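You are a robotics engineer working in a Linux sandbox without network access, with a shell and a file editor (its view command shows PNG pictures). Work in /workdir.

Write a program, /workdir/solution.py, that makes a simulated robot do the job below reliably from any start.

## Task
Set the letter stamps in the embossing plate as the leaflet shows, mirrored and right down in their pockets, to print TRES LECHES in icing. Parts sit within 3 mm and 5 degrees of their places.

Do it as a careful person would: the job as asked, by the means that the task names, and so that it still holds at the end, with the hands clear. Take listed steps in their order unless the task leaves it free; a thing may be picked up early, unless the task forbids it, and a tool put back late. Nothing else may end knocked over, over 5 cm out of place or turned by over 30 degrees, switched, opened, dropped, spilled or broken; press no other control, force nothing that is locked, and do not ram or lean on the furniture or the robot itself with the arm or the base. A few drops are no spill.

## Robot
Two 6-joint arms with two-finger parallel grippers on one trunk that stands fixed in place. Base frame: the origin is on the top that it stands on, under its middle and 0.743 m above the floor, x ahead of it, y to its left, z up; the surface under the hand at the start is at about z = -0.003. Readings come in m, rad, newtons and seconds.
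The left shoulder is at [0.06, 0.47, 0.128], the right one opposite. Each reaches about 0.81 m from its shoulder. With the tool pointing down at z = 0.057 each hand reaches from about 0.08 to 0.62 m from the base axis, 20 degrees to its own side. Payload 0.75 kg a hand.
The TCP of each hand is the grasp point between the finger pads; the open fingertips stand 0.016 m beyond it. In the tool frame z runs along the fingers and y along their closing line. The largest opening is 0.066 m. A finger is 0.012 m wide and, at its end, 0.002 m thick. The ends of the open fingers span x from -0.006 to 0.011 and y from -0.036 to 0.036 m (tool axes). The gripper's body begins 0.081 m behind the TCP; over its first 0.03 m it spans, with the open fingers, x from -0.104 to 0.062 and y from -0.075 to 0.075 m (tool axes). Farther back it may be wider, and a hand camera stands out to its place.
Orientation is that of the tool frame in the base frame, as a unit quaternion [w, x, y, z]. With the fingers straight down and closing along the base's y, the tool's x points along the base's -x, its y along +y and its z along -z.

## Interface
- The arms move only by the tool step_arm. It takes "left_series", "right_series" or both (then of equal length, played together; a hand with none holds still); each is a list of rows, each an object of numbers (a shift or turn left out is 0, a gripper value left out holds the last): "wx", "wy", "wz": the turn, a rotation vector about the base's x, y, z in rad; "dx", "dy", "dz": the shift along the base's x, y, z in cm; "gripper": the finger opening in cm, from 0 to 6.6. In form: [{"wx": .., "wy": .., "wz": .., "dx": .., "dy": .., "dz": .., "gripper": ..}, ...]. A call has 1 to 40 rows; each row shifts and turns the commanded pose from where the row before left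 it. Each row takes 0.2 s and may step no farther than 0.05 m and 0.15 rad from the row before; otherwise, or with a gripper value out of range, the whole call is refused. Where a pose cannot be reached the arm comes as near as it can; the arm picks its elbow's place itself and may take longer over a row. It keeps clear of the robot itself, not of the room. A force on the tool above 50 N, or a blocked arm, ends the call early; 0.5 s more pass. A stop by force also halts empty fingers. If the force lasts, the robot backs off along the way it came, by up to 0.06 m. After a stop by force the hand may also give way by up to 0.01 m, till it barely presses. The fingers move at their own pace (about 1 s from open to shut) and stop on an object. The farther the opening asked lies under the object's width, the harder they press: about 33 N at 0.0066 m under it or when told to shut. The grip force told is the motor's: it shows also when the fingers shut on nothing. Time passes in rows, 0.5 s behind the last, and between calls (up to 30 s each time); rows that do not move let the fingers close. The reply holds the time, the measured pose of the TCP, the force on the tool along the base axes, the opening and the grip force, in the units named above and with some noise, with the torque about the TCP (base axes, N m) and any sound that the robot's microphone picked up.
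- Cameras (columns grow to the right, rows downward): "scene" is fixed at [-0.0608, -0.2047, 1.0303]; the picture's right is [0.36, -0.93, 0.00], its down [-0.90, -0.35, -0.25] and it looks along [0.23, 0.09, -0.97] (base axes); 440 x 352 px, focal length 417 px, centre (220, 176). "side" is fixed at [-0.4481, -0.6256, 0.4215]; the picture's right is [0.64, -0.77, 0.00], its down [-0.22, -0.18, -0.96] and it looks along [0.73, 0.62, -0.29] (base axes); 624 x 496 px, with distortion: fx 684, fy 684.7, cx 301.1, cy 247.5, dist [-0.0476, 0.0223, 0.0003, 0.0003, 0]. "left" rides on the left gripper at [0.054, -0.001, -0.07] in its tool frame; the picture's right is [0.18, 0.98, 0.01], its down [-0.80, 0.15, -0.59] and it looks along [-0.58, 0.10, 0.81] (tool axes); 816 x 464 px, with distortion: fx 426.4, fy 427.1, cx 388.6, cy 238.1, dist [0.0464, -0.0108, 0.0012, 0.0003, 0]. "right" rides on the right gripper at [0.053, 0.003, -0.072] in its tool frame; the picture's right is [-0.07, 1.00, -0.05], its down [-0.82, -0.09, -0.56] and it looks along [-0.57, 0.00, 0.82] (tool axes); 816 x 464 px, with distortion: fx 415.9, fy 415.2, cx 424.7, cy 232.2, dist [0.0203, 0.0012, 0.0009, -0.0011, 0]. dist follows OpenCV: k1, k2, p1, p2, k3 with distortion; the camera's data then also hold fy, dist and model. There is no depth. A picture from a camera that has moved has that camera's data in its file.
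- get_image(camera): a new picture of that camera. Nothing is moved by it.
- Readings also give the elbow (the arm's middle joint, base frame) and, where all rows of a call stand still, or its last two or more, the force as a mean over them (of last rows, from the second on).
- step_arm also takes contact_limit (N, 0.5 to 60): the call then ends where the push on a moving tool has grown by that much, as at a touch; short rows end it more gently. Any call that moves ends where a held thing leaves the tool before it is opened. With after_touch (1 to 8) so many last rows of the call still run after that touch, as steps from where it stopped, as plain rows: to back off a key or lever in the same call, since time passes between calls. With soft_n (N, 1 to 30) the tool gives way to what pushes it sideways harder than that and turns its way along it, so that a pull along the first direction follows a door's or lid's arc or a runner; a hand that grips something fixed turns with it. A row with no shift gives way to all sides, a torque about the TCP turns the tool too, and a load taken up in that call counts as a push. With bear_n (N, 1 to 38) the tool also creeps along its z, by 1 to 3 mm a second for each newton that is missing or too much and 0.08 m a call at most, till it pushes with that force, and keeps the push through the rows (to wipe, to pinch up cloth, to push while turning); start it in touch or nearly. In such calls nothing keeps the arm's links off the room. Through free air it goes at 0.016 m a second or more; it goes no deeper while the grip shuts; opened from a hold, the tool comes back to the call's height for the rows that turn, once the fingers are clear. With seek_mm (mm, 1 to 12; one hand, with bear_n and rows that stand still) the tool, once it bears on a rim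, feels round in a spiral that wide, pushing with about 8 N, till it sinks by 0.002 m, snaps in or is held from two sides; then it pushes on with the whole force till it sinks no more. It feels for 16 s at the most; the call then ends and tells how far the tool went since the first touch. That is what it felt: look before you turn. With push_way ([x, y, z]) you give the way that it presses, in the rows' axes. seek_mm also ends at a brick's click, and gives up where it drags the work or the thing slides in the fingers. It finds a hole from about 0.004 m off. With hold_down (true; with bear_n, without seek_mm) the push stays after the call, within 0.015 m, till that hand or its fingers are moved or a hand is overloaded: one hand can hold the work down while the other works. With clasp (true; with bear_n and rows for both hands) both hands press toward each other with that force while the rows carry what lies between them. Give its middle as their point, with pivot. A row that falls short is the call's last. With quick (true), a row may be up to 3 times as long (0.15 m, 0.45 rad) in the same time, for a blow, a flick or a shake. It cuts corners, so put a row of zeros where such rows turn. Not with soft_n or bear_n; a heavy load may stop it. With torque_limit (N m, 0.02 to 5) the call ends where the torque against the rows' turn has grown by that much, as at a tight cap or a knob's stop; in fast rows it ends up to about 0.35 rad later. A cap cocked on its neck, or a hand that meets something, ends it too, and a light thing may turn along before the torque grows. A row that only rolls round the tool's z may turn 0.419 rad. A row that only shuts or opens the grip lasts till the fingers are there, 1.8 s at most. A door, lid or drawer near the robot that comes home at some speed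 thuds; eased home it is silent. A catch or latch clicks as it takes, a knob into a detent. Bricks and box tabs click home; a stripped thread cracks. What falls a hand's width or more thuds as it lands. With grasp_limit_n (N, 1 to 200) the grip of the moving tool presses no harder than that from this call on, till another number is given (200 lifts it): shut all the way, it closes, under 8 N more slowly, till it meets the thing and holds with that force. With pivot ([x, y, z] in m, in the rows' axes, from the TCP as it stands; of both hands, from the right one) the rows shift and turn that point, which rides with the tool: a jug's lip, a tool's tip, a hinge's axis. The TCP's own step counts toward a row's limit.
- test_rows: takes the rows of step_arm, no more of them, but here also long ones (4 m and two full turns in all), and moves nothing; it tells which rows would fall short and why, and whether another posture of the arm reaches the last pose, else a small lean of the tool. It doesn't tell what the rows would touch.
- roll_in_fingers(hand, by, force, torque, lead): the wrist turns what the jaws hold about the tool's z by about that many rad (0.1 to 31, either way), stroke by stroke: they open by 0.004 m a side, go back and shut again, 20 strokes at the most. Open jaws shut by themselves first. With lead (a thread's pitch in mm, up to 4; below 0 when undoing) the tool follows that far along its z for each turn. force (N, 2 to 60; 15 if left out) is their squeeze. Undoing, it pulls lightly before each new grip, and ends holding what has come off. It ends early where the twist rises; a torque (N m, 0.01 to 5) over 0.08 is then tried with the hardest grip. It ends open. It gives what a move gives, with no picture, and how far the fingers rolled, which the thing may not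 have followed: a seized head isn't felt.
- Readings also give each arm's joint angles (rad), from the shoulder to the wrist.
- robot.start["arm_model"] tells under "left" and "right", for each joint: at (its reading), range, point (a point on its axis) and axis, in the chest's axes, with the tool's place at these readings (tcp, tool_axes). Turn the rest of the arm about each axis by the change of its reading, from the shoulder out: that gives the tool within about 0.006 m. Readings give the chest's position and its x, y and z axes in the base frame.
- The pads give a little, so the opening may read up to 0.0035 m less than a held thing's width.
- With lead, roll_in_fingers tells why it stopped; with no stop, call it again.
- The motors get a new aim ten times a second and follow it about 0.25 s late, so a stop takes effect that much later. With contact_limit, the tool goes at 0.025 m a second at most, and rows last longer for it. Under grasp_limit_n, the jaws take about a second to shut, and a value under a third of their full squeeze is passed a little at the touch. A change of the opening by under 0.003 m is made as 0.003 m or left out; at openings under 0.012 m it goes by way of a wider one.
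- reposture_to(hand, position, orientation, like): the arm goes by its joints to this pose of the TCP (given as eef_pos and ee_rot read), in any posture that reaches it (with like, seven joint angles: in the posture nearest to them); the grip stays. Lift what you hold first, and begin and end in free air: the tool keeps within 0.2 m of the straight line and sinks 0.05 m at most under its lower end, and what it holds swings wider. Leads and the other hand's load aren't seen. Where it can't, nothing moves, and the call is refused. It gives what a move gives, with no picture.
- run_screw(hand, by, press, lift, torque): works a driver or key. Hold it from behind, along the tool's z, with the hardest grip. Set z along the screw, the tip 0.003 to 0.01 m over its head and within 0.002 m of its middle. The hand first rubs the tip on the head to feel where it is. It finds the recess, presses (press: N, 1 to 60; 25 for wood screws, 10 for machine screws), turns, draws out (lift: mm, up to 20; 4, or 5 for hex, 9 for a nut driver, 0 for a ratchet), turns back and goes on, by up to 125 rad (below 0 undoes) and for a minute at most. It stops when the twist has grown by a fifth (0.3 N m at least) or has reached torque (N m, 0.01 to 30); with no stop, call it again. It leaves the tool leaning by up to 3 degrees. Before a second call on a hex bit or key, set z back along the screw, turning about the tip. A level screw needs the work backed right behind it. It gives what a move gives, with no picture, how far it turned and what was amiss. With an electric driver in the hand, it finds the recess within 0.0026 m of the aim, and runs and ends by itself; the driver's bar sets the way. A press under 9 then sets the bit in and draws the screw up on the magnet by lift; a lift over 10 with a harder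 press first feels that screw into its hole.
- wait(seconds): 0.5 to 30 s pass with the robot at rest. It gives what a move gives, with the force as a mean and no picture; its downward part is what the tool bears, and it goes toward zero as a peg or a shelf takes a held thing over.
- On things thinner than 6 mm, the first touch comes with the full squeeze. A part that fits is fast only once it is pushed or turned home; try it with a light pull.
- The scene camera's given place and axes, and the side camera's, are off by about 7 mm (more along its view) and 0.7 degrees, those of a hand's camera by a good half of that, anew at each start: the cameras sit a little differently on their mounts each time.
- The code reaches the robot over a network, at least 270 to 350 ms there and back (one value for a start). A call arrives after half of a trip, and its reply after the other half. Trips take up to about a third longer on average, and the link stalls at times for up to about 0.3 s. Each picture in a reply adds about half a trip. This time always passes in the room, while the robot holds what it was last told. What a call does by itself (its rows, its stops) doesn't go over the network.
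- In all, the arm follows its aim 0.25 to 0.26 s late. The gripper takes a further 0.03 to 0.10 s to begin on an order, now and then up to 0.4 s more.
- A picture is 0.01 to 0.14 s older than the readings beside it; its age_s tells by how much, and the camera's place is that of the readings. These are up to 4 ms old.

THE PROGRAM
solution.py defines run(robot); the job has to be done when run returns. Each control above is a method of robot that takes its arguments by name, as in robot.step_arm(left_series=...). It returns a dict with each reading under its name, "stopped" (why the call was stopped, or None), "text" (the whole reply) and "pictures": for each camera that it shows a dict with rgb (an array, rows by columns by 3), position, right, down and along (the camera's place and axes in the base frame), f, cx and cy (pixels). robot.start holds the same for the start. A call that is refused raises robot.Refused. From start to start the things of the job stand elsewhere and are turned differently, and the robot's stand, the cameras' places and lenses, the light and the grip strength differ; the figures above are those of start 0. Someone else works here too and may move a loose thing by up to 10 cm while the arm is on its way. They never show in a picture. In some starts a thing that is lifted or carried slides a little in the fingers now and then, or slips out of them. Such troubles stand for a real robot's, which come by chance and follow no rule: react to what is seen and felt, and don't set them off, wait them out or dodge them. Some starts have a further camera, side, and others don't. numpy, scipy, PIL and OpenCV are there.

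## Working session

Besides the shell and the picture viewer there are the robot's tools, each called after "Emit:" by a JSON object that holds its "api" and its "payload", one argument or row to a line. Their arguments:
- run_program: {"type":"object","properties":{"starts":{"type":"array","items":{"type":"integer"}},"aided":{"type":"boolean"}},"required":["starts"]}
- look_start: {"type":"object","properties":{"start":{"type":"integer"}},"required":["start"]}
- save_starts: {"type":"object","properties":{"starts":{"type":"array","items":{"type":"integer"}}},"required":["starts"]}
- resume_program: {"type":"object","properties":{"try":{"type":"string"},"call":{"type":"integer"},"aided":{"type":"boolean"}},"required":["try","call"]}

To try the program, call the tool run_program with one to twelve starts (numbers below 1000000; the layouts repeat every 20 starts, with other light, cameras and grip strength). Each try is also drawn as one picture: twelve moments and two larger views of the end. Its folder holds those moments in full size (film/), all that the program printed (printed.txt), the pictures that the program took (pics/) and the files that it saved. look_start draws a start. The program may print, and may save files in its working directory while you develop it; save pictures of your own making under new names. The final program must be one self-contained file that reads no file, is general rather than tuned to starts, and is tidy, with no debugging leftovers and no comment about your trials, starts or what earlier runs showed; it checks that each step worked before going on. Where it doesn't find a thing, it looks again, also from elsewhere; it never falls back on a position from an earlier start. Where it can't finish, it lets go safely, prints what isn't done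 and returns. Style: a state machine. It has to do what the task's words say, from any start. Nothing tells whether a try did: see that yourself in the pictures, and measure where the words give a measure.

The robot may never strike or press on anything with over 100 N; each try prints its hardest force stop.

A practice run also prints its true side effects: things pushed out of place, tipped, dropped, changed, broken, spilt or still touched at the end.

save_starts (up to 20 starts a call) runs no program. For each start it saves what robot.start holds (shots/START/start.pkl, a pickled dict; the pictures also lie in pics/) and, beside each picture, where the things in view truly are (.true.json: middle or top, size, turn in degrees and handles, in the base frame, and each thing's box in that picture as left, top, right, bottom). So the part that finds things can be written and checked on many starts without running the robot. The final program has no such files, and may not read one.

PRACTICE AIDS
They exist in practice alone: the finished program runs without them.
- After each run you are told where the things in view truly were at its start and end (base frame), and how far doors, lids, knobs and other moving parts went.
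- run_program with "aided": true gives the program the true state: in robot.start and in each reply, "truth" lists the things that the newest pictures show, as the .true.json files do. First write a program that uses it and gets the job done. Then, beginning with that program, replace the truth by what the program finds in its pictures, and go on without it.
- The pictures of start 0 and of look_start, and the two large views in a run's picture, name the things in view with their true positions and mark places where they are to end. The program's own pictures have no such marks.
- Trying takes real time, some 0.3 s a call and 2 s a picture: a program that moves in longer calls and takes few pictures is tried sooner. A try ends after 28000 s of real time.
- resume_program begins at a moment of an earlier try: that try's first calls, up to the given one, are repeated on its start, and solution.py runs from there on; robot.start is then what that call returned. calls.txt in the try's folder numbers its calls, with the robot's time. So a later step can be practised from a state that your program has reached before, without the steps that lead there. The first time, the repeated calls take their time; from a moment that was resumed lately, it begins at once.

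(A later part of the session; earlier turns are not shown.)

```bash
cd /workdir && cat src/70_job.py
```

```text
# -------------------------------------------------------- the state machine

SURVEY_LINES = (0.27, 0.35, 0.2)
SURVEY_STOPS = ((0.41, 90), (0.28, 90), (0.15, 90), (0.47, -90), (0.35, -90), (0.23, -90), (0.11, -90))
PLATE_STOPS = (((0, 0.12, 0.19), -90), ((-0.05, 0.06, 0.14), 0), ((-0.02, 0, 0.12), 70), ((0, 0.07, 0.08), -90))
OVERVIEW_YAWS = np.array([0, 60, -60, 100, -100, 30, -30, 140, -140]) * DEG
SIDE_VIEW_YAWS = np.array([20, -20, 0, 45, -45]) * DEG
RELEASE_PLAY = 12 * MM
ENTERED = POCKET_DEPTH - 1.2 * MM  # over its seat, where the pocket's walls begin to guide a stamp

# How often each of these may happen for one pocket before the job is given up.
PATIENCE = {"survey": 6, "plan": 20, "setback": 25}


class Job:
    """Each state is a method that does one step, checks it and returns the next state."""

    def __init__(self, robot):
        self.robot = robot
        self.arms = [Arm(robot, name) for name in ("left", "right")]
        self.bench = Bench(self.arms)
        self.arm, self.pocket = self.arms[0], 0
        self.scene = self.stamp = self.plan = self.hold = None
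        self.spent = Counter()
        self.fruitless = []  # places where the letter was looked for in vain
        self.approaches = 0
        self.unsure = False  # whether things may lie elsewhere than last seen
        self.trouble = "no reason is known"

    def run(self):
        state = self.prepare
        while state:
            try:
                state = state()
            except (Setback, self.robot.Refused) as setback:
                self.trouble = str(setback)
                state = self.recover if self.may_spend("setback") else self.give_up

    @property
    def letter(self):
        return LETTERS[self.pocket]

    def may_spend(self, effort):
        self.spent[effort, self.pocket] += 1
        return self.spent[effort, self.pocket] <= PATIENCE[effort]

    # -- motions and checks that several states share

    def take_arm(self, arm):
        """Only one arm is over the work at a time."""
        if arm is not self.arm:
            self.travel(self.arm.rest_pose)
            self.arm = arm

    def rise(self):
        top = self.arm.raised(self.arm.pose, self.bench.table)
        height = top[2, 3] - self.arm.pose[2, 3]
        if height > 10 * MM:
            self.arm.ease(top, -Z, [height / 2, 0])

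    def way_to(self, arm, goal):
        """The stops of a clear way to above a pose, or None."""
        ways = routes(arm, arm.raised(goal, self.bench.table), self.bench.obstacles())
        return next(filter(arm.can_follow, ways), None)

    def travel(self, goal):
        self.rise()
        stops = self.way_to(self.arm, goal)
        if stops:
            self.arm.move(stops)
        if not (stops and close(self.arm.pose, stops[-1], 45 * MM, 15 * DEG)):
            self.arm.shun(self.arm.raised(goal, self.bench.table))
            raise Setback(f"the {self.arm.name} arm has no way to where it is needed")

    def nearest_arms(self, point):
        return sorted(self.arms, key=lambda arm: length(arm.outward(point)) - 0.06 * (arm is self.arm))

    def vantage(self, point, back, height, yaws):
        """An arm and a clear pose from which it sees the point, with its camera facing along one of the yaws."""
        obstacles = self.bench.obstacles()
        for arm, facing in product(self.nearest_arms(point), map(pointing_down, yaws)):
            pose = arm.raised(make_pose(facing, point + back * facing[:, 0] + height * Z), obstacles.table)
            if arm.reaches(pose, 0.5) and not arm.reluctance(pose) and obstacles.gap(pose, FULL_OPENING) > 15 * MM:
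                return arm, pose
        return None

    def shot_from(self, arm, pose):
        self.take_arm(arm)
        self.travel(pose)
        arm.grip(FULL_OPENING)
        return arm.shot()

    def look_from(self, arm, pose):
        return arm.view(self.shot_from(arm, pose))

    def overview(self, point, attempt=0):
        """A view of a point from above; each attempt is made from another side."""
        yaws = heading(self.nearest_arms(point)[0].outward(point)) + np.roll(OVERVIEW_YAWS, -attempt)
        for back, height in ((0.03, 0.09), (0.08, 0.09), (0.13, 0.12)):
            vantage = self.vantage(point, back, height, yaws)
            if vantage:
                return self.look_from(*vantage)
        raise Setback("a place is out of the hand cameras' sight")

    def sweep(self, arm):
        """Pictures of an arm's half of the table, in each survey along another line."""
        line = SURVEY_LINES[(self.spent["survey", self.pocket] - 1) % len(SURVEY_LINES)]
        poses = [make_pose(pointing_down(arm.side * yaw * DEG), (max(line, 0.6 * aside), arm.side * aside, 0.33))
                 for aside, yaw in SURVEY_STOPS]
        poses = [arm.within(pose, 0.42) for pose in poses]
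        return [self.shot_from(arm, pose) for pose in poses if arm.reluctance(pose) < np.inf]

    def sight_plate(self, shot):
        view = self.arm.view(shot)
        fit = find_plate(view, self.bench.table + PLATE_HEIGHT, self.bench.plate, doubt=3)
        if fit is None or fit.support.sum() < 45:
            return []
        self.bench.plate = fit.pose
        return [Sighting(self.arm.calibration, shot.joints, inverse(view.pose) @ fit.pose, fit.error)]

    def holding(self):
        return self.hold is not None and self.arm.opening > 12 * MM

    def check_hold(self):
        if not self.holding():
            raise Setback(f"stamp {self.letter} slipped out of the fingers")

    def miss(self, target):
        """How far the held stamp is from a pose."""
        return (self.arm.pose @ self.hold)[:3, 3] - target[:3, 3]

    def lower(self, target):
        """Lowers the held stamp toward a pose till something bears it; gives how far over the pose that is."""
        tool = target @ inverse(self.hold)
        self.arm.ease(tool, Z, [42 * MM, 34 * MM, 26 * MM])
        for height in np.array([14, 6, 0, -4, -8, -12, -16]) * MM:
            self.arm.move([shifted(tool, height * Z)], 4 * MM)
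            left = self.miss(target)[2]
            if left - height > (3.5 * MM if left < 3 * MM else 12 * MM):
                break
        return left

    def let_go(self, opening):
        """Takes the load off the hand first, so that it doesn't jump as the fingers open."""
        self.arm.move([shifted(self.arm.pose, 2 * MM * Z)], 3 * MM)
        self.arm.grip(opening)
        self.hold = None

    def inspect(self, pockets):
        """Looks at set stamps from up to three sides; those that don't sit right count as loose again."""
        for attempt in range(3):
            if pockets:
                view = self.overview(carry(self.bench.plate, POCKETS[pockets].mean(0)), attempt)
                self.bench.track_plate(view)
                pockets = [pocket for pocket in pockets if not self.bench.is_seated(view, pocket)]
        for pocket in pockets:
            self.trouble = f"stamp {LETTERS[pocket]} did not sit right in its pocket"
            self.stamp = self.bench.expect(LETTERS[pocket], self.bench.seat(pocket))
            self.bench.filled.discard(pocket)

    # -- states

    def prepare(self):
        """Takes both arms out of the fixed camera's way and finds the leaflet, to keep clear of it."""
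        for arm in self.arms:
            radius = max(length(arm.outward(arm.pose[:3, 3])) - 0.1, 0.22)
            arm.move([shifted(arm.within(arm.pose, radius), 30 * MM * Z), arm.rest_pose])
        picture = self.robot.get_image(camera="scene")["pictures"]["scene"]
        self.scene = View(picture, camera_pose(picture))
        self.bench.leaflet = find_leaflet(self.scene, self.bench.table)
        return self.calibrate

    def calibrate(self):
        """Each hand looks over its half of the table, and at the plate from several sides."""
        if not self.may_spend("survey"):
            return self.give_up
        bench, sweeps, sightings = self.bench, {}, []
        for arm in self.arms:
            sweeps[arm] = self.sweep(arm)
            arm.find_mount(sweeps[arm])
            own = [sighting for shot in sweeps[arm][:-5:-1] for sighting in self.sight_plate(shot)]
            for offset, yaw in PLATE_STOPS if bench.plate is not None else ():
                position = bench.plate[:3, 3] + np.array(offset) * [1, arm.side, 1]
                pose = arm.within(make_pose(pointing_down(arm.side * yaw * DEG), position), 0.52)
                if arm.reaches(pose, 0.4) and bench.obstacles().gap(pose, FULL_OPENING) > (35 if own else 80) * MM:
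                    own += self.sight_plate(self.shot_from(arm, pose))
            sightings.append(own)
        enough = min(map(len, sightings)) >= 4
        plate = calibrate([arm.calibration for arm in self.arms], sum(sightings, []), bench.plate) if enough else None
        if plate is None:
            bench.plate, self.trouble = None, "the plate was not found"
            return self.calibrate
        bench.plate, bench.table = plate, plate[2, 3] - PLATE_HEIGHT
        for arm, shots in sweeps.items():
            arm.white = plate_white(map(arm.view, shots), plate)
        views = [(arm.view(shot), arm.white) for arm, shots in sweeps.items() for shot in shots]
        bench.place_leaflet(self.scene, [view for view, _ in views])
        bench.take_stock(views)
        return self.choose

    def survey(self):
        """Looks over the whole table again, and closely over the plate."""
        if not self.may_spend("survey"):
            return self.give_up
        bench, arms = self.bench, sorted(self.arms, key=lambda arm: arm is not self.arm)
        views = [(arm.view(shot), arm.white) for arm in arms for shot in self.sweep(arm)]
        views.sort(key=lambda entry: -entry[0].sees(carry(bench.plate, PLATE_BORDER.points)).sum())
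        self.unsure = not any(bench.track_plate(view) for view, _ in views)
        bench.take_stock(views)
        for end in (45 * MM * X, -45 * MM * X):
            view = self.overview(carry(bench.plate, end), self.spent["survey", self.pocket])
            self.unsure &= not bench.track_plate(view)
            bench.study(view, self.arm.white, carry(bench.plate, end))
        return self.choose

    def choose(self):
        """Picks the next pocket in the leaflet's order, and the handiest stamp that may belong in it."""
        def promise(stamp):
            return min(stamp.promise(self.letter), 1.5) / (1 if stamp.read else 3 ** self.looks_in_vain(stamp.centre))

        bench = self.bench
        empty = [pocket for pocket in range(len(LETTERS)) if pocket not in bench.filled]
        if not empty:
            return self.proofread
        if empty[0] != self.pocket:
            self.pocket, self.fruitless = empty[0], []
        likely = [stamp for stamp in bench.stamps if promise(stamp) > 0.11 / 2 ** self.spent["survey", self.pocket]]
        if not likely:
            self.trouble = f"no loose stamp {self.letter} was found"
        if self.unsure or not likely:
            return self.survey
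        arm = self.nearest_arms(bench.seat(self.pocket)[:3, 3])[0]
        self.stamp = max(likely, key=lambda stamp: promise(stamp) * (
            1 + (stamp is self.stamp) + 2 * bench.over_plate(stamp.centre) - 0.4 * length(arm.outward(stamp.centre))))
        return self.locate

    def looks_in_vain(self, point):
        return sum(apart(point, other) < 20 * MM for other in self.fruitless)

    def pass_over(self, trouble):
        """Notes a look in vain; after several, the whole table is looked over again."""
        self.trouble = trouble
        self.fruitless.append(self.stamp.centre)
        self.unsure = len(self.fruitless) % 5 == 0
        return self.choose

    def locate(self):
        """Looks at the stamp closely."""
        bench, point = self.bench, self.stamp.centre
        view = self.overview(point, self.looks_in_vain(point))
        if bench.over_plate(point) and bench.track_plate(view) and bench.is_seated(view, self.pocket):
            bench.filled.add(self.pocket)
            bench.stamps = bench.others(self.stamp)
            return self.choose
        found = [stamp for stamp in bench.study(view, self.arm.white, point) if stamp.promise(self.letter) > 0]
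        if not found:
            return self.pass_over(f"stamp {self.letter} was not where it had been seen")
        self.stamp = min(found, key=lambda stamp: apart(stamp.centre, point) - 20 * MM * stamp.read)
        return self.decide if self.stamp.read else self.examine

    def examine(self):
        """Looks for the stamp's letter on each of its sides in turn."""
        centre, marks = self.stamp.centre, []
        for side in face_directions(self.stamp.pose):
            vantage = abs(side[2]) < 0.7 and self.vantage(centre, 0.09, 0.07, heading(-side) + SIDE_VIEW_YAWS)
            if vantage and not self.stamp.read:
                view = self.look_from(*vantage)
                for stamp in self.bench.study(view, self.arm.white, centre):
                    if apart(stamp.centre, centre) < 12 * MM and not self.stamp.read:
                        self.stamp, marks = stamp, marks + face_marks(view, stamp.pose)
        if not self.stamp.read:
            self.stamp.pose = with_letter_guessed(self.stamp.pose, marks)
        hidden = marks and not letter_up(self.stamp.pose)
        if (self.stamp.read or hidden) and self.stamp.promise(self.letter) > 0:
            return self.decide
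        return self.pass_over(f"what had been taken for stamp {self.letter} did not show that letter")

    def decide(self):
        """Plans the stamp's next move, and makes sure that the hand can get to it."""
        obstacles = self.bench.obstacles(but=self.stamp)
        endings = finishes(self.arms, self.bench.seats(self.pocket), obstacles)
        spots = self.bench.free_spots(self.stamp.centre, but=self.stamp)
        self.plan = plan_move(self.arms, self.stamp.pose, spots, endings, obstacles) if endings else NO_PLAN
        if self.plan.grasp is None:
            return self.pass_over(f"no hand can take stamp {self.letter} to its pocket")
        arm, tool = self.plan.grasp.arm, self.stamp.pose @ inverse(self.plan.grasp.hold)
        stops = self.way_to(arm, backed(tool, APPROACH))
        down_and_up = [backed(tool, HOVER), shifted(tool, -4 * MM * Z), arm.raised(tool, obstacles.table)]
        if not (stops and arm.can_follow(stops + down_and_up)):
            arm.shun(tool)
            return self.decide
        return self.grasp if self.may_spend("plan") else self.give_up

    def grasp(self):
        """Measures the stamp once more from just above it, takes it and lifts it."""
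        stamp, (_, arm, hold, opening) = self.stamp, self.plan.grasp
        tool = stamp.pose @ inverse(hold)
        self.take_arm(arm)
        self.travel(backed(tool, APPROACH))
        arm.grip(max(opening, 38 * MM))
        arm.ease(tool, -tool[:3, 2], [HOVER + 10 * MM, HOVER])
        found = find_stamp(arm.look(), self.letter, stamp.centre, self.bench.over_plate(stamp.centre))
        if found:
            alike = symmetries(self.letter) if stamp.read and shows_letter(found[1]) else QUARTER_TURNS
            pose = nearest_alike(found[1].pose, stamp.pose, alike)
        if not (found and close(pose, stamp.pose, 12 * MM, 15 * DEG)):
            arm.shun(tool, FAILURE_COST / 4)
            raise Setback(f"stamp {self.letter} did not lie as it had been seen")
        stamp.pose, tool = pose, pose @ inverse(hold)
        arm.grip(opening)
        arm.ease(tool, -tool[:3, 2], np.array([24, 16, 11, 5, 0]) * MM)
        if not close(arm.pose, tool, 5.5 * MM, 6 * DEG):
            arm.shun(tool, FAILURE_COST / 4)
            raise Setback(f"the fingers did not get down beside stamp {self.letter}")
        self.hold = inverse(arm.pose) @ pose
        self.hold[1, 3] = 0
        arm.grip(0)
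        if abs(arm.opening + 1.5 * MM - gripped_width(hold)) > (2.5 if stamp.read else 5) * MM:
            self.let_go(opening)
            arm.shun(tool, FAILURE_COST)
            raise Setback(f"the fingers did not close squarely on stamp {self.letter}")
        self.bench.stamps = self.bench.others(stamp)
        self.approaches = 0
        return self.carry_over

    def carry_over(self):
        """Carries the stamp, low, to above where it is to go."""
        self.rise()
        self.check_hold()
        self.travel(self.plan.target @ inverse(self.hold))
        self.check_hold()
        return self.aim if self.plan.final else self.put_down

    def put_down(self):
        """Lets the stamp go once the table bears it."""
        target = self.plan.target
        if self.lower(target) > 13 * MM:
            self.bench.spots = self.bench.spots[apart(self.bench.spots, target[:3, 3]) > 40 * MM]
            raise Setback("something lay where a stamp was to be put down")
        self.stamp = self.bench.expect(self.letter, self.arm.pose @ self.hold)
        self.let_go(gripped_width(self.hold) + RELEASE_PLAY)
        return self.choose

    def aim(self):
        """Measures the stamp in the fingers and the plate under it, each time from lower down."""
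        arm, bench, seat = self.arm, self.bench, self.plan.target
        stamp_seen = plate_seen = False
        for heights in ([46 * MM], [37 * MM, 29 * MM], [21 * MM, 14 * MM]):
            arm.ease(seat @ inverse(self.hold), Z, heights)
            self.check_hold()
            view = arm.look()
            hold = find_held_stamp(view.relative_to(arm.pose), self.letter, self.hold)
            if hold is not None:
                self.hold, stamp_seen = hold, True
            plate_seen |= bench.track_plate(view, [carry(arm.pose @ self.hold, STAMP_HULL)], 0.3 if plate_seen else 1)
            seat = nearest_alike(bench.seat(self.pocket), seat, symmetries(self.letter))
            self.plan, tool = self.plan._replace(target=seat), seat @ inverse(self.hold)
            if len(heights) > 1 and not (stamp_seen and plate_seen):
                self.unsure = not plate_seen
                arm.shun(tool, FAILURE_COST)
                raise Setback(f"stamp {self.letter} could not be measured against the plate")
            if not arm.reaches(tool, 0.4) or bench.obstacles().hand_gap(tool) < 4 * MM:
                raise Setback(f"stamp {self.letter} can't be set as it is held")
            if length(self.miss(seat)[:2]) > 12 * MM:
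                break
        if length(self.miss(seat)[:2]) < 4.5 * MM and close(arm.pose, tool, 25 * MM, 3.5 * DEG):
            return self.insert
        self.trouble = f"stamp {self.letter} could not be lined up with its pocket"
        return self.try_again

    def insert(self):
        """Lowers the stamp bit by bit, steering with the wrist, whose steps are the finest, and pushes it home."""
        arm, seat = self.arm, self.plan.target
        tool, asked, steered = arm.pose, self.miss(seat)[2], np.zeros(3)
        for _ in range(50):
            aside, height = self.miss(seat) * [1, 1, 0], self.miss(seat)[2]
            if height - asked > np.interp(height / MM, (1.2, 2.5, 4.5), (3, 4, 14)) * MM or length(steered) > 10 * MM:
                break
            if height > ENTERED and length(aside) > np.interp(height - POCKET_DEPTH, (MM, 4 * MM), (0.6, 2.5)) * MM:
                shift = -unit(aside) * np.clip(0.7 * length(aside), 0.7 * MM, 1.5 * MM)
                tool, steered = arm.kinematics.swung(tool, shift), steered + shift
            else:
                drop = 1.3 * MM if ENTERED < height < POCKET_DEPTH + 4 * MM else 2.5 * MM
                tool, asked = shifted(tool, -drop * Z), asked - drop
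            arm.move([tool], 3 * MM)
            self.check_hold()
        if self.miss(seat)[2] < POCKET_DEPTH / 2:
            return self.release
        self.trouble = f"stamp {self.letter} did not go into its pocket"
        return self.try_again

    def try_again(self):
        """Takes the stamp up for a new approach; after three it is put down, to be held in another way."""
        self.approaches += 1
        if self.approaches >= 3:
            self.arm.shun(self.plan.target @ inverse(self.hold), FAILURE_COST)
            raise Setback(self.trouble)
        return self.carry_over

    def release(self):
        """Lets the stamp go and checks from above that it sits right."""
        arm, bench = self.arm, self.bench
        self.let_go(gripped_width(self.hold) + RELEASE_PLAY)
        bench.filled.add(self.pocket)
        arm.ease(arm.pose, Z, [20 * MM, 28 * MM])
        view = arm.look()
        bench.track_plate(view)
        if not bench.is_seated(view, self.pocket):
            self.inspect([self.pocket])
        return self.choose

    def proofread(self):
        """Checks all stamps once more."""
        for side in (1, -1):
            self.inspect([pocket for pocket in self.bench.filled if side * POCKETS[pocket, 0] > 0])
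        return self.finish if len(self.bench.filled) == len(LETTERS) else self.choose

    def recover(self):
        """After a setback: goes on with the hand up, and first puts down a stamp that it still holds."""
        if self.hold is not None and not self.holding():
            self.hold, self.unsure = None, True
        self.rise()
        if self.arm.white is None:
            return self.prepare
        if self.hold is None:
            return self.choose
        here, obstacles = self.arm.pose[:3, 3], self.bench.obstacles()
        endings = finishes(self.arms, self.bench.seats(self.pocket), obstacles)
        grasp = Grasp(0, self.arm, self.hold, self.arm.opening)
        self.plan = put_down_plan([grasp], here, self.bench.free_spots(here), endings, obstacles, np.inf)
        return self.carry_over if self.plan.grasp else self.give_up

    def finish(self):
        self.travel(self.arm.rest_pose)
        print("All stamps of", " ".join(WORDS), "are set.")

    def give_up(self):
        """Puts a held stamp back where it was taken from, takes the hand clear and tells what isn't done."""
        try:
            if self.holding():
                self.travel(self.stamp.pose @ inverse(self.hold))
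                self.lower(self.stamp.pose)
                self.let_go(gripped_width(self.hold) + RELEASE_PLAY)
            self.travel(self.arm.rest_pose)
        except (Setback, self.robot.Refused) as setback:
            print("The hand could not be taken clear:", setback)
        missing = [f"{letter} (pocket {pocket + 1})" for pocket, letter in enumerate(LETTERS)
                   if pocket not in self.bench.filled]
        print(f"Not done: {self.trouble}. Not set: {', '.join(missing) or 'none'}.")


def run(robot):
    Job(robot).run()
```

```bash
cd /workdir && cat src/55_planning.py src/60_bench.py
```

```text
# ----------------------------------------------------------------- planning

APPROACH, HOVER = 60 * MM, 35 * MM  # short of a grasp: where the hand arrives, and where it takes its last look
BOARD_THICKNESS = 8 * MM
GRIP_RISE = 1 * MM  # of the fingertips over a stamp's middle, so that they stay above the plate
PITCHES = np.arange(-40, 41, 10) * DEG
PLAYS = ((14 * MM, 0), (10 * MM, 0.7), (7 * MM, 2))  # the opening beyond a stamp's width, and its cost
DETOURS = ((0, 0), (0, 0.04), (0.06, 0.02), (0.04, 0.1), (0.12, 0.04), (0.2, 0.06), (0.2, 0.16))  # inward, upward
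REGRASP_COST = 6
DEAD_END_COST = 25
SIDEWAYS_COST = 35

Block = namedtuple("Block", "pose half rounding", defaults=(0,))
Grasp = namedtuple("Grasp", "cost arm hold opening")  # hold is the stamp's pose in the tool's frame
Plan = namedtuple("Plan", "cost grasp target final")  # target is where the stamp goes next
NO_PLAN = Plan(np.inf, None, None, False)


def post(centre, radius, height):
    return Block(make_pose(position=centre * [1, 1, 0]), height * Z, radius)


def box_points(low, high):
    axes = [np.linspace(a, b, int(np.ceil((b - a) / 19)) + 1) for a, b in zip(low, high)]
    return np.array(list(product(*axes))) * MM


HAND_POINTS = np.vstack([box_points((-35, -76, -100), (38, 76, -81)), box_points((-112, -28, -145), (-36, 28, -92)),
                         box_points((35, -15, -81), (68, 15, -62)), box_points((-30, -38, -225), (27, 38, -206))])


def finger_points(opening):
    return np.vstack([on_finger([(x, y, 16 - up) for up in (0, 6, 12, 20, 32, 46, 60)
                                 for x in (-1.4 - 0.165 * up, 4, 9.3 + 0.217 * up)
                                 for y in (0, max(2 + 0.3 * up, 1.1 * up - 22))], side, opening)
                      for side in (1, -1)])


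class Obstacles:
    """The blocks that the hands keep clear of, and the table under them."""

    def __init__(self, blocks, table):
        self.poses, self.halves, self.roundings = map(np.array, zip(*blocks))
        self.table = table

    def gaps(self, points):
        outside = np.abs((points - self.poses[:, None, :3, 3]) @ self.poses[:, :3, :3]) - self.halves[:, None]
        beside = length(np.maximum(outside[..., :2], 0)) + np.minimum(outside[..., :2].max(-1), 0)
        return np.maximum(beside - self.roundings[:, None], outside[..., 2]).min(0)

    def hand_gap(self, tool):
        points = carry(tool, HAND_POINTS)
        return min(self.gaps(points).min(), points[:, 2].min() - self.table - BOARD_THICKNESS)

    def finger_gap(self, tool, opening, floor=-1.0):
        points = carry(tool, finger_points(opening))
        return min(self.gaps(points).min(), points[:, 2].min() - floor)

    def gap(self, tool, opening):
        return min(self.hand_gap(tool), self.finger_gap(tool, opening))


def routes(arm, goal, obstacles):
    """Ways to the goal, as lists of stops: direct, higher up or nearer to the shoulder; the tight ones come last."""
    kinematics, ends, tight = arm.kinematics, (arm.pose, goal), []
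    wanted = min(25 * MM, *(obstacles.gap(pose, arm.opening) - 2 * MM for pose in ends))
    for pull, lift in DETOURS:
        detour = [shifted(arm.within(pose, max(length(arm.outward(pose[:3, 3])) - pull, 0.26)), lift * Z)
                  for pose in ends if lift]
        if not all(kinematics.reaches(pose, 0.3) for pose in detour):
            continue
        joints = [kinematics.joints(pose) for pose in (arm.pose, *detour, goal)]
        gap = min(obstacles.gap(pose, arm.opening) for start, end in zip(joints, joints[1:])
                  for pose in kinematics.path(start, end, np.linspace(0, 1, 25)))
        if gap > wanted:
            yield detour + [goal]
        elif gap > min(wanted - 5 * MM, 3 * MM):
            tight.append((gap, detour + [goal]))
    yield from (stops for _, stops in sorted(tight, key=lambda entry: -entry[0]))


def shortfall(value, wanted, scale):
    return max((wanted - value) / scale, 0) ** 2


def posture_cost(arm, tool, obstacles):
    """How awkward it is for an arm to work at a pose; infinite if it can't."""
    kinematics = arm.kinematics
    if length(kinematics.wrist(tool)) > kinematics.upper + kinematics.fore or not arm.reaches(tool):
        return np.inf
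    approach = arm.raised(backed(tool, HOVER), obstacles.table)
    if not (arm.reaches(approach, 0.4) and arm.reaches(arm.raised(tool, obstacles.table), 0.4)):
        return np.inf
    gap = min(obstacles.hand_gap(tool), obstacles.hand_gap(approach))
    if gap < 6 * MM:
        return np.inf
    return ((angle_between(tool[:3, 2], -Z) / (25 * DEG)) ** 2 + shortfall(gap, 22 * MM, 6 * MM)
            + shortfall(0.53, length(kinematics.wrist(tool)), 0.03)
            + shortfall(length(arm.outward(tool[:3, 3])), 0.23, 0.02) + arm.reluctance(tool))


def finger_cost(tool, opening, stamp, obstacles):
    gap = obstacles.finger_gap(tool, opening, carry(stamp, STAMP_CORNERS)[:, 2].min())
    return shortfall(gap, 4 * MM, 1.2 * MM) if gap > -7 * MM else np.inf


def gripped_width(hold):
    return 2 * np.abs(hold[1, :3]) @ STAMP_HALF


def holds(stamp):
    """The ways to hold a stamp from above by two opposite plain sides."""
    up = upmost(stamp)
    for closing, sign, pitch in product(stamp[:3, :2].T, (1, -1), PITCHES):
        if abs(closing @ up) < 0.5:
            along = turn(pitch * closing) @ -up
            rotation = np.array([np.cross(sign * closing, along), sign * closing, along]).T
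            yield inverse(make_pose(rotation, stamp[:3, 3] + GRIP_RISE * up - rotation @ FINGERTIPS)) @ stamp


def grasp_of(arm, stamp, hold, obstacles):
    tool, width = stamp @ inverse(hold), gripped_width(hold)
    posture = posture_cost(arm, tool, obstacles)
    if posture == np.inf:
        return Grasp(posture, arm, hold, width)
    fingers, play = min((cost + finger_cost(tool, width + play, stamp, obstacles), play) for play, cost in PLAYS)
    return Grasp(posture + fingers, arm, hold, width + play)


def finishes(arms, seats, obstacles):
    """The ways to hold a stamp in its seat, by its head and foot so that no finger comes between two stamps."""
    options = [Plan(1.5 * posture_cost(arm, seat @ inverse(hold), obstacles), Grasp(0, arm, hold, 0), seat, True)
               for arm, seat in product(arms, seats) for hold in holds(seat) if abs(hold[1, 1]) > 0.5]
    return sorted((plan for plan in options if plan.cost < np.inf), key=lambda plan: plan.cost)


def direct_plan(stamp, endings, obstacles, limit):
    """The best way, cheaper than the limit, to take a stamp that lies letter up straight to its seat."""
    best = NO_PLAN
    for ending in endings:
        if ending.cost >= min(limit, best.cost):
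            break
        grasp = grasp_of(ending.grasp.arm, stamp, ending.grasp.hold, obstacles)
        if ending.cost + grasp.cost < min(limit, best.cost):
            best = ending._replace(cost=ending.cost + grasp.cost, grasp=grasp)
    return best


def rights(hold):
    """Whether a stamp that is held so can be put down letter up."""
    return hold[2, 2] < -0.45


def landings(hold):
    """How a held stamp can be put down, letter up or else on a side.

    Each is a cost, the stamp's pose at rest over the origin, and its pose as it is let
    go: where the hand can't lean far enough, the stamp tips the last bit by itself.
    """
    up = Z if rights(hold) else min((X, -X, Y, -Y), key=lambda axis: (hold[:3, :3] @ axis)[2])
    rest = shifted(levelled(np.eye(4), up), np.abs(up) @ STAMP_HALF * Z)
    along = (rest @ inverse(hold))[:3, 2]
    for tip in np.array([0, 10, 20, 28]) * DEG:
        if tip == 0 or tip < angle_between(along, -Z) - 15 * DEG:
            tipped = make_pose(turn(tip * unit(np.cross(along, -Z))) @ rest[:3, :3])
            release = shifted(tipped, -carry(tipped, STAMP_CORNERS)[:, 2].min() * Z)
            yield (tip / (18 * DEG)) ** 2 + SIDEWAYS_COST * (not rights(hold)), rest, release


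def onward_cost(arm, stamp, endings, obstacles, limit):
    """How awkward the next move of a stamp is that has been put down: to its seat, or to get its letter up."""
    if stamp[2, 2] > 0.9:
        return direct_plan(stamp, endings, obstacles, limit).cost
    return min(grasp_of(arm, stamp, hold, obstacles).cost for hold in holds(stamp) if rights(hold))


def put_down_plan(grasps, origin, spots, endings, obstacles, limit):
    """The best way, cheaper than the limit, to put a stamp down so that it can be taken anew."""
    options = sorted(((REGRASP_COST + grasp.cost + cost, grasp, rest, release) for grasp in grasps
                      for cost, rest, release in landings(grasp.hold)), key=lambda option: option[0])
    seat, least = (endings[0].target[:3, 3], endings[0].cost) if endings else (origin, 0)
    best = NO_PLAN._replace(cost=limit)
    for spot, yaw in product(spots, np.arange(0, 360, 30) * DEG):
        place, way = make_pose(turn(yaw * Z), spot), 4 * (apart(spot, origin) + apart(spot, seat))
        onward = {}  # by the face that is up
        for cost, grasp, rest, release in options:
            if cost + way + least > best.cost - 0.3:
                break
            cost += way + grasp_of(grasp.arm, place @ release, grasp.hold, obstacles).cost
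            if cost + least >= best.cost:
                continue
            face = tuple(rest[2, :3].round())
            if face not in onward:
                onward[face] = onward_cost(grasp.arm, place @ rest, endings, obstacles, best.cost - options[0][0] - way)
            cost += np.clip(onward[face], least, least + DEAD_END_COST)
            if cost < best.cost:
                best = Plan(cost, grasp, place @ release, False)
    return best if best.grasp else NO_PLAN


def plan_move(arms, stamp, spots, endings, obstacles):
    """The next move of a stamp: to its seat, or to a spot where it gets a better side up, grip or hand."""
    direct = direct_plan(stamp, endings, obstacles, np.inf) if letter_up(stamp) else NO_PLAN
    grasps = [grasp_of(arm, stamp, hold, obstacles) for arm in arms for hold in holds(stamp)]
    usable = [grasp for grasp in grasps if grasp.cost < np.inf]
    indirect = put_down_plan(usable, stamp[:3, 3], spots, endings, obstacles, direct.cost)
    return min(direct, indirect, key=lambda plan: plan.cost)


# ------------------------------------------------ what is known of the bench

SURE = 3  # votes for a letter


@dataclass(eq=False)
class Stamp:
    """A loose stamp: the votes for its letter, its pose, and whether more than its place is known."""
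    votes: Counter
    pose: np.ndarray
    fitted: bool = False
    read: bool = False

    @property
    def centre(self):
        return self.pose[:3, 3]

    def promise(self, letter):
        doubtful = 0 if self.read else sum(self.votes[other] for other in look_alikes(letter))
        return self.votes[letter] + 0.1 * doubtful


def away_from(stamps, point, distance):
    return all(apart(stamp.centre, point) > distance for stamp in stamps)


class Bench:
    """The plate, the stamps and the leaflet as last seen."""

    def __init__(self, arms):
        self.table = 0.0
        self.plate = self.leaflet = None
        self.stamps, self.spots, self.filled = [], np.zeros((0, 3)), set()
        self.robot_blocks = [post(np.zeros(3), 55 * MM, 65 * MM), post(np.zeros(3), 33 * MM, 0.12),
                             post(-15 * MM * X, 30 * MM, 0.6)]
        for arm in arms:
            shoulder = arm.kinematics.shoulder
            foot = make_pose(position=shoulder * [1, 1, 0] - 50 * MM * X)
            self.robot_blocks += [Block(foot, np.array([152, 102, 8]) * MM), post(shoulder, 0.1, 20 * MM),
                                  post(shoulder, 62 * MM, 75 * MM), post(shoulder, 40 * MM, 0.22)]

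    def seat(self, pocket):
        return self.plate @ make_pose(position=POCKETS[pocket] + (STAMP_HALF[2] - POCKET_DEPTH) * Z)

    def seats(self, pocket):
        """The poses in which a stamp sits right in this pocket."""
        return [self.seat(pocket) @ make_pose(spin) for spin in symmetries(LETTERS[pocket])]

    def set_bodies(self):
        return [carry(self.seat(pocket), STAMP_HULL) for pocket in self.filled]

    def over_plate(self, point):
        return bool(np.all(np.abs(carry(inverse(self.plate), point)[:2]) < PLATE_HALF))

    def expect(self, letter, pose):
        """Notes that a stamp of this letter should lie there."""
        self.stamps.append(Stamp(Counter({letter: SURE}), pose))
        return self.stamps[-1]

    def others(self, stamp):
        return [other for other in self.stamps if stamp is None or apart(other.centre, stamp.centre) > 14 * MM]

    def obstacles(self, but=None):
        blocks = self.robot_blocks + [Block(self.seat(pocket), STAMP_HALF + 2 * MM * Z) for pocket in self.filled]
        blocks += [Block(stamp.pose, STAMP_HALF + MM * Z) if stamp.fitted
                   else post(stamp.centre, 13 * MM, self.table + 28 * MM)
                   for stamp in self.others(but) if sum(stamp.votes.values()) > 0.5]
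        if self.plate is not None:
            blocks.append(Block(shifted(self.plate, -PLATE_HEIGHT * Z), np.r_[PLATE_HALF, PLATE_HEIGHT]))
        if self.leaflet is not None:
            half = np.array([self.leaflet.half_width + 5 * MM, LEAFLET_SHEET / 2, 0.09])
            blocks.append(Block(self.leaflet.face @ make_pose(position=half * [0, 1, -1]), half))
        return Obstacles(blocks, self.table)

    def free_spots(self, origin, but=None):
        """Spots on which a stamp can be put down, well spread, the nearest first."""
        roomy = self.spots[self.obstacles(but).gaps(self.spots + 5 * MM * Z) > 27 * MM]
        chosen = np.zeros((0, 3))
        for spot in roomy[np.argsort(np.abs(roomy[:, 1]))]:
            if np.all(apart(chosen, spot) > 18 * MM + 0.15 * abs(spot[1])):
                chosen = np.vstack([chosen, spot])
        return chosen[np.argsort(apart(chosen, origin) + apart(chosen, self.plate[:3, 3]))]

    def place_leaflet(self, scene, views):
        """Finds the leaflet behind the plate: from the fixed camera, lined up by the plate, or else from the hands."""
        errors = [guess[:3, 3] - self.plate[:3, 3] for guess in plate_guesses(scene, self.plate[2, 3], scene.free)]
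        error = next((error for error in errors if length(error) < 60 * MM), np.zeros(3))
        for group in ([scene.relative_to(make_pose(position=error))], views):
            found = list(filter(None, (find_leaflet(view, self.table, self.plate[0, 3] + 0.09) for view in group)))
            if found:
                self.leaflet = max(found, key=lambda leaflet: leaflet.half_width)
                return

    def track_plate(self, view, hidden_by=(), doubt=1.0):
        """Measures the plate anew; tells whether the picture shows it."""
        fit = find_plate(view, self.plate[2, 3], self.plate, self.set_bodies() + list(hidden_by), doubt)
        if fit is not None:
            self.plate = fit.pose
        return fit is not None

    def is_seated(self, view, pocket):
        """Whether the picture shows the pocket's letter, the right way round and right down in it."""
        spread = np.array([2 * DEG, 2 * DEG, 3 * DEG, 0.3 * MM, 0.3 * MM, 3 * MM])
        fit = fit_stamp(view, stamp_outline(LETTERS[pocket], True), self.seat(pocket), spread)
        return shows_letter(fit) and close(fit.pose, self.seat(pocket), 2 * MM, 4 * DEG)

    def patches(self, view, white):
        hidden = self.set_bodies() + (leaflet_body(self.leaflet, view) if self.leaflet else [])
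        found = colour_patches(view, white, self.table + 15 * MM, view.without(hidden))
        robot = Obstacles(self.robot_blocks, self.table)
        return [patch for patch in found if robot.gaps(patch.centre[None] * [1, 1, 0])[0] > 0]

    def take_stock(self, views):
        """Lists the loose stamps and the bare spots anew, from views given with their cameras' white."""
        patches = [patch for view, white in views for patch in self.patches(view, white)]
        self.stamps = []
        while patches:
            group = max(([other for other in patches if apart(other.centre, patch.centre) < 20 * MM
                          and other.letter in look_alikes(patch.letter)] for patch in patches),
                        key=lambda near: sum(other.merit for other in near))
            votes = sum((Counter({patch.letter: patch.merit}) for patch in group), Counter())
            self.stamps.append(Stamp(votes, make_pose(position=np.median([patch.centre for patch in group], 0))))
            patches = [patch for patch in patches if not any(patch is other for other in group)]
        grid = ground_grid((0.02, -0.45), (0.5, 0.45), 2.5 * MM, self.table)
        self.spots = roomy_spots(sum(bareness(view, white, grid, view.free) for view, white in views) > 0, grid)

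    def study(self, view, white, point):
        """Renews the stamps round a point from a close view, and gives those that it could fit."""
        def in_sight(centre):
            return apart(centre, point) < 75 * MM and view.sees(centre + 0.6 * STAMP_CORNERS).all()

        patches, found = self.patches(view, white), []
        fitted = filter(None, (self.identify(view, patch) for patch in patches if in_sight(patch.centre)))
        for stamp in sorted(fitted, key=lambda stamp: not stamp.read):
            if away_from(found, stamp.centre, (14 if stamp.read else 18) * MM):
                found.append(stamp)
        self.stamps = found + [stamp for stamp in self.stamps
                               if not in_sight(stamp.centre) and away_from(found, stamp.centre, 14 * MM)]
        for patch in patches:
            if patch.merit > 0.35 and away_from(self.stamps, patch.centre, 25 * MM):
                self.stamps.append(Stamp(Counter({patch.letter: patch.merit}), make_pose(position=patch.centre)))
        return found

    def identify(self, view, patch):
        on_plate = view.at_height(view.project(patch.centre), self.plate[2, 3] + 8 * MM)
        sunk = self.over_plate(on_plate)
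        result = find_stamp(view, look_alikes(patch.letter), on_plate if sunk else patch.centre, sunk)
        if result is None:
            return None
        letter, fit = result
        if shows_letter(fit):
            return Stamp(Counter({letter: SURE}), fit.pose, True, True)
        return Stamp(Counter({patch.letter: SURE}), fit.pose, True) if patch.merit > 0.4 else None
```

```bash
cd /workdir && cat src/50_arm.py src/10_geometry.py
```

```text
# ----------------------------------------------------------------- the arms

ROW_SHIFT, ROW_TURN, ROWS_PER_CALL = 40 * MM, 0.14, 40
TRAVEL_HEIGHT = 70 * MM  # of the fingertips over the table
FAILURE_COST = 4
MAX_LEAD = np.array([0.08, 0.08, 0.08, 0.2, 0.1, 0.2])

Shot = namedtuple("Shot", "picture joints opening")


class Setback(Exception):
    """A step did not work out."""


def steps_along(poses):
    return np.array([step_between(start, end) for start, end in zip(poses, poses[1:])])


def as_rows(steps):
    return [dict(zip(("wx", "wy", "wz", "dx", "dy", "dz"), step.tolist())) for step in steps * [1, 1, 1, 100, 100, 100]]


def falls_short(reply):
    return "short by" in reply["text"]


class Arm:
    """One arm with its gripper and camera. The poses that it takes and gives are true ones."""

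    def __init__(self, robot, name):
        self.robot, self.name, self.readings = robot, name, robot.start
        self.side = 1 if name == "left" else -1
        self.kinematics = Kinematics(robot.start["arm_model"][name], np.array(robot.start["chest position"]))
        self.rest_pose = make_pose(pointing_down(0), (0.28, 0.42 * self.side, 0.3))
        self.command = self.joints
        self.lead = np.zeros(6)  # how far the command has to run ahead of the soft joints
        self.told_mount = inverse(self.read_pose) @ camera_pose(self.picture())
        self.calibration = Calibration(self.kinematics, self.told_mount)
        self.white = None
        self.shunned = []  # poses at which something went wrong, each with a cost

    def reading(self, key):
        return self.readings[f"{self.name}_{key}"]

    @property
    def read_pose(self):
        return make_pose(Rotation.from_quat(np.roll(self.reading("ee_rot"), -1)).as_matrix(), self.reading("eef_pos"))

    @property
    def joints(self):
        return self.kinematics.joints(self.read_pose)

    @property
    def pose(self):
        return self.calibration.true(self.read_pose)

    @property
    def opening(self):
        return self.reading("width")

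    def outward(self, point):
        return (point - self.kinematics.shoulder) * [1, 1, 0]

    def within(self, pose, radius):
        """The pose, drawn in toward the shoulder if it lies farther out than the radius."""
        outward = self.outward(pose[:3, 3])
        return shifted(pose, -unit(outward) * max(length(outward) - radius, 0))

    def raised(self, pose, table):
        """The pose taken up to travel height, which is greater beside the arm's own base."""
        height = TRAVEL_HEIGHT + np.interp(length(self.outward(pose[:3, 3])), (0.17, 0.23), (65 * MM, 0))
        return shifted(pose, max(table + height - carry(pose, FINGERTIPS)[2], 0) * Z)

    def shun(self, pose, cost=np.inf):
        self.shunned.append((pose, cost))

    def reluctance(self, pose):
        return sum(cost for other, cost in self.shunned
                   if close(pose, other, 25 * MM, (15 if cost < np.inf else 7) * DEG))

    def reaches(self, pose, slack=1.0):
        return self.kinematics.reaches(pose, slack) and self.reluctance(pose) < np.inf

    def picture(self):
        return self.robot.get_image(camera=self.name)["pictures"][self.name]

    def shot(self):
        picture = self.picture()
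        return Shot(picture, self.kinematics.joints(camera_pose(picture) @ inverse(self.told_mount)), self.opening)

    def view(self, shot):
        tool = self.kinematics.forward(shot.joints + self.calibration.offsets)
        view = View(shot.picture, tool @ self.calibration.mount)
        view.free = view.without(carry(tool, body) for body in finger_bodies(shot.opening))
        return view

    def look(self):
        return self.view(self.shot())

    def find_mount(self, shots):
        found = [locate_camera(shot.picture, self.told_mount, shot.opening) for shot in shots]
        enough = min(0.75, np.median([share for _, share in found]))
        steps = [step_between(self.told_mount, mount) for mount, share in found if share >= enough]
        self.calibration.mount = stepped(self.told_mount, np.median(steps, 0))

    def legs(self, poses):
        """The commanded joint angles at both ends of each leg of a way through the poses."""
        stops = [self.command] + [self.kinematics.joints(pose) - self.calibration.offsets + self.lead for pose in poses]
        return list(zip(stops, stops[1:]))

    def can_follow(self, poses):
        """Asks the robot, which gives its own base a wide berth, about a way that runs a little nearer to it."""
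        legs = self.legs([shifted(pose, -8 * MM * unit(self.outward(pose[:3, 3]))) for pose in poses])
        shares = np.linspace(0, 1, min(ROWS_PER_CALL // len(legs), 12) + 1)
        steps = np.vstack([steps_along(self.kinematics.path(*leg, shares)) for leg in legs])
        return not falls_short(self.robot.test_rows(**{f"{self.name}_series": as_rows(steps)}))

    def paced(self, leg, pace):
        """The steps of a leg, slowing down at its end."""
        for count in count_from(1):
            steps = steps_along(self.kinematics.path(*leg, np.r_[:count, count - 0.45, count - 0.15, count] / count))
            if length(steps[:, :3]).max() <= ROW_TURN and length(steps[:, 3:]).max() <= pace:
                return steps

    def play(self, rows):
        for first in range(0, len(rows), ROWS_PER_CALL):
            self.readings = self.robot.step_arm(**{f"{self.name}_series": rows[first:first + ROWS_PER_CALL]})
            if self.readings["stopped"] or falls_short(self.readings):
                self.command = self.joints + (0 if self.readings["stopped"] else self.lead)
                self.shun(self.pose, FAILURE_COST)
                raise Setback(self.readings["stopped"] or f"the {self.name} arm fell short")

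    def move(self, poses, pace=ROW_SHIFT):
        legs = self.legs(poses)
        self.command = legs[-1][1]
        self.play(as_rows(np.vstack([self.paced(leg, pace) for leg in legs])) + [{}])

    def ease(self, pose, way, distances):
        """Goes in stages to these distances from a pose; each stage shows how far the joints trail."""
        for distance in distances:
            stage = shifted(pose, distance * way)
            self.move([stage], max(length(stage[:3, 3] - self.pose[:3, 3]) / 3, 3 * MM))
            self.lead = np.clip(self.command - self.joints, -MAX_LEAD, MAX_LEAD)

    def grip(self, opening):
        self.play([{"gripper": round(100 * opening, 2)}, {}])


"""Sets the letter stamps of TRES LECHES into the embossing plate.

The hand cameras do all the measuring: models of the plate, the stamps and the
fingers are fitted to the edges in their pictures. A state machine takes the
letters in the leaflet's order and checks each step before it goes on.
"""
from collections import Counter, namedtuple
from copy import copy
from dataclasses import dataclass
from itertools import count as count_from, product

import cv2
import numpy as np
from scipy.optimize import least_squares
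from scipy.spatial.transform import Rotation

MM = 0.001
DEG = np.pi / 180
X, Y, Z = np.eye(3)


# ---------------------------------------------------------------- geometry

def turn(vector):
    return Rotation.from_rotvec(vector).as_matrix()


def turn_vector(rotation):
    return Rotation.from_matrix(rotation[:3, :3]).as_rotvec()


def make_pose(rotation=np.eye(3), position=(0, 0, 0)):
    pose = np.eye(4)
    pose[:3, :3], pose[:3, 3] = rotation, position
    return pose


def inverse(pose):
    return make_pose(pose[:3, :3].T, -pose[:3, :3].T @ pose[:3, 3])


def carry(pose, points):
    return np.asarray(points) @ pose[:3, :3].T + pose[:3, 3]


def shifted(pose, shift):
    return make_pose(pose[:3, :3], pose[:3, 3] + shift)


def backed(pose, distance):
    return shifted(pose, -distance * pose[:3, 2])


def stepped(pose, step):
    """The pose turned about its origin by step[:3] and shifted by step[3:]."""
    return make_pose(turn(step[:3]) @ pose[:3, :3], pose[:3, 3] + step[3:])


def step_between(start, end):
    return np.r_[turn_vector(end[:3, :3] @ start[:3, :3].T), end[:3, 3] - start[:3, 3]]


def length(vectors):
    return np.linalg.norm(vectors, axis=-1)


def unit(vectors):
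    return vectors / np.maximum(length(vectors), 1e-12)[..., None]


def close(pose, other, distance, angle):
    return length(pose[:3, 3] - other[:3, 3]) < distance and length(step_between(pose, other)[:3]) < angle


def angle_between(a, b):
    return np.arccos(np.clip(unit(a) @ unit(b), -1, 1))


def heading(vector):
    return np.arctan2(vector[1], vector[0])


def apart(a, b):
    """The distance between two points as seen from above."""
    return length((a - b)[..., :2])


def face_directions(pose):
    """A pose's axes and their opposites."""
    return np.vstack([pose[:3, :3].T, -pose[:3, :3].T])


def upmost(pose):
    return max(face_directions(pose), key=lambda direction: direction[2])


def levelled(pose, axis):
    """The pose turned about its origin so that this axis points straight up."""
    return stepped(pose, np.r_[unit(np.cross(axis, Z)) * angle_between(axis, Z), 0, 0, 0])


def pointing_down(yaw):
    """The tool's orientation with the fingers down and its camera facing along yaw."""
    return turn(yaw * Z) @ turn(np.pi * Y)


# -------------------------------------------------------------- kinematics

class Kinematics:
    """A six-joint arm with a spherical wrist, sized from the robot's arm model."""

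    def __init__(self, model, chest):
        points = np.array(model["point"])
        upper_arm = points[3] - points[1]
        self.shoulder = points[1] + chest
        self.upper = length(upper_arm)
        self.fore = length(points[5] - points[3])
        self.hand = length(model["tcp"] - points[5])
        outward = np.cross(model["axis"][1], Z)
        self.crank = np.arctan2(upper_arm @ outward, upper_arm[2]) - model["at"][1]
        self.limits = np.delete(np.array(model["range"]), 2, axis=0)

    def forward(self, joints):
        waist = turn(joints[0] * Z)
        upper = waist @ turn((joints[1] + self.crank) * Y)
        fore = waist @ turn((joints[1] + joints[2]) * Y)
        tool = fore @ Rotation.from_euler("ZYZ", joints[3:]).as_matrix()
        reach = upper[:, 2] * self.upper + fore[:, 2] * self.fore + tool[:, 2] * self.hand
        return make_pose(tool, self.shoulder + reach)

    def wrist(self, pose):
        return pose[:3, 3] - pose[:3, 2] * self.hand - self.shoulder

    def joints(self, pose):
        wrist = self.wrist(pose)
        span = min(length(wrist), self.upper + self.fore - 1e-6)
        lean = angle_between(wrist, Z)
        excess = self.upper ** 2 - self.fore ** 2
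        upper = lean - np.arccos((span ** 2 + excess) / (2 * span * self.upper))
        fore = lean + np.arccos((span ** 2 - excess) / (2 * span * self.fore))
        hand = (turn(heading(wrist) * Z) @ turn(fore * Y)).T @ pose[:3, :3]
        return np.array([heading(wrist), upper - self.crank, fore - upper + self.crank,
                         np.arctan2(hand[1, 2], hand[0, 2]), np.arccos(np.clip(hand[2, 2], -1, 1)),
                         np.arctan2(hand[2, 1], -hand[2, 0])])

    def swung(self, pose, shift):
        """The pose shifted sideways by a turn of the wrist alone."""
        rotation = turn(np.cross(pose[:3, 2], shift) / self.hand) @ pose[:3, :3]
        return make_pose(rotation, self.shoulder + self.wrist(pose) + rotation[:, 2] * self.hand)

    def path(self, start, end, shares):
        """Poses on the way from one set of joint angles to another, at an evenly changing height."""
        poses = np.array([self.forward(start + share * (end - start)) for share in shares])
        poses[:, 2, 3] = np.interp(shares, (0, 1), (self.forward(start)[2, 3], self.forward(end)[2, 3]))
        return poses

    def reaches(self, pose, slack=1.0):
        """Whether the pose is in reach with room left for corrections."""
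        joints = self.joints(pose)
        margin = slack * np.array([0.1, 0.05, 0.1, 0.1, 0.05, 0.15])
        return bool(length(self.wrist(pose)) < self.upper + self.fore - slack * 0.025
                    and np.all(joints > self.limits[:, 0] + margin)
                    and np.all(joints < self.limits[:, 1] - margin)
                    and joints[4] > 0.25 * slack and abs(joints[3]) < 1.9)
```

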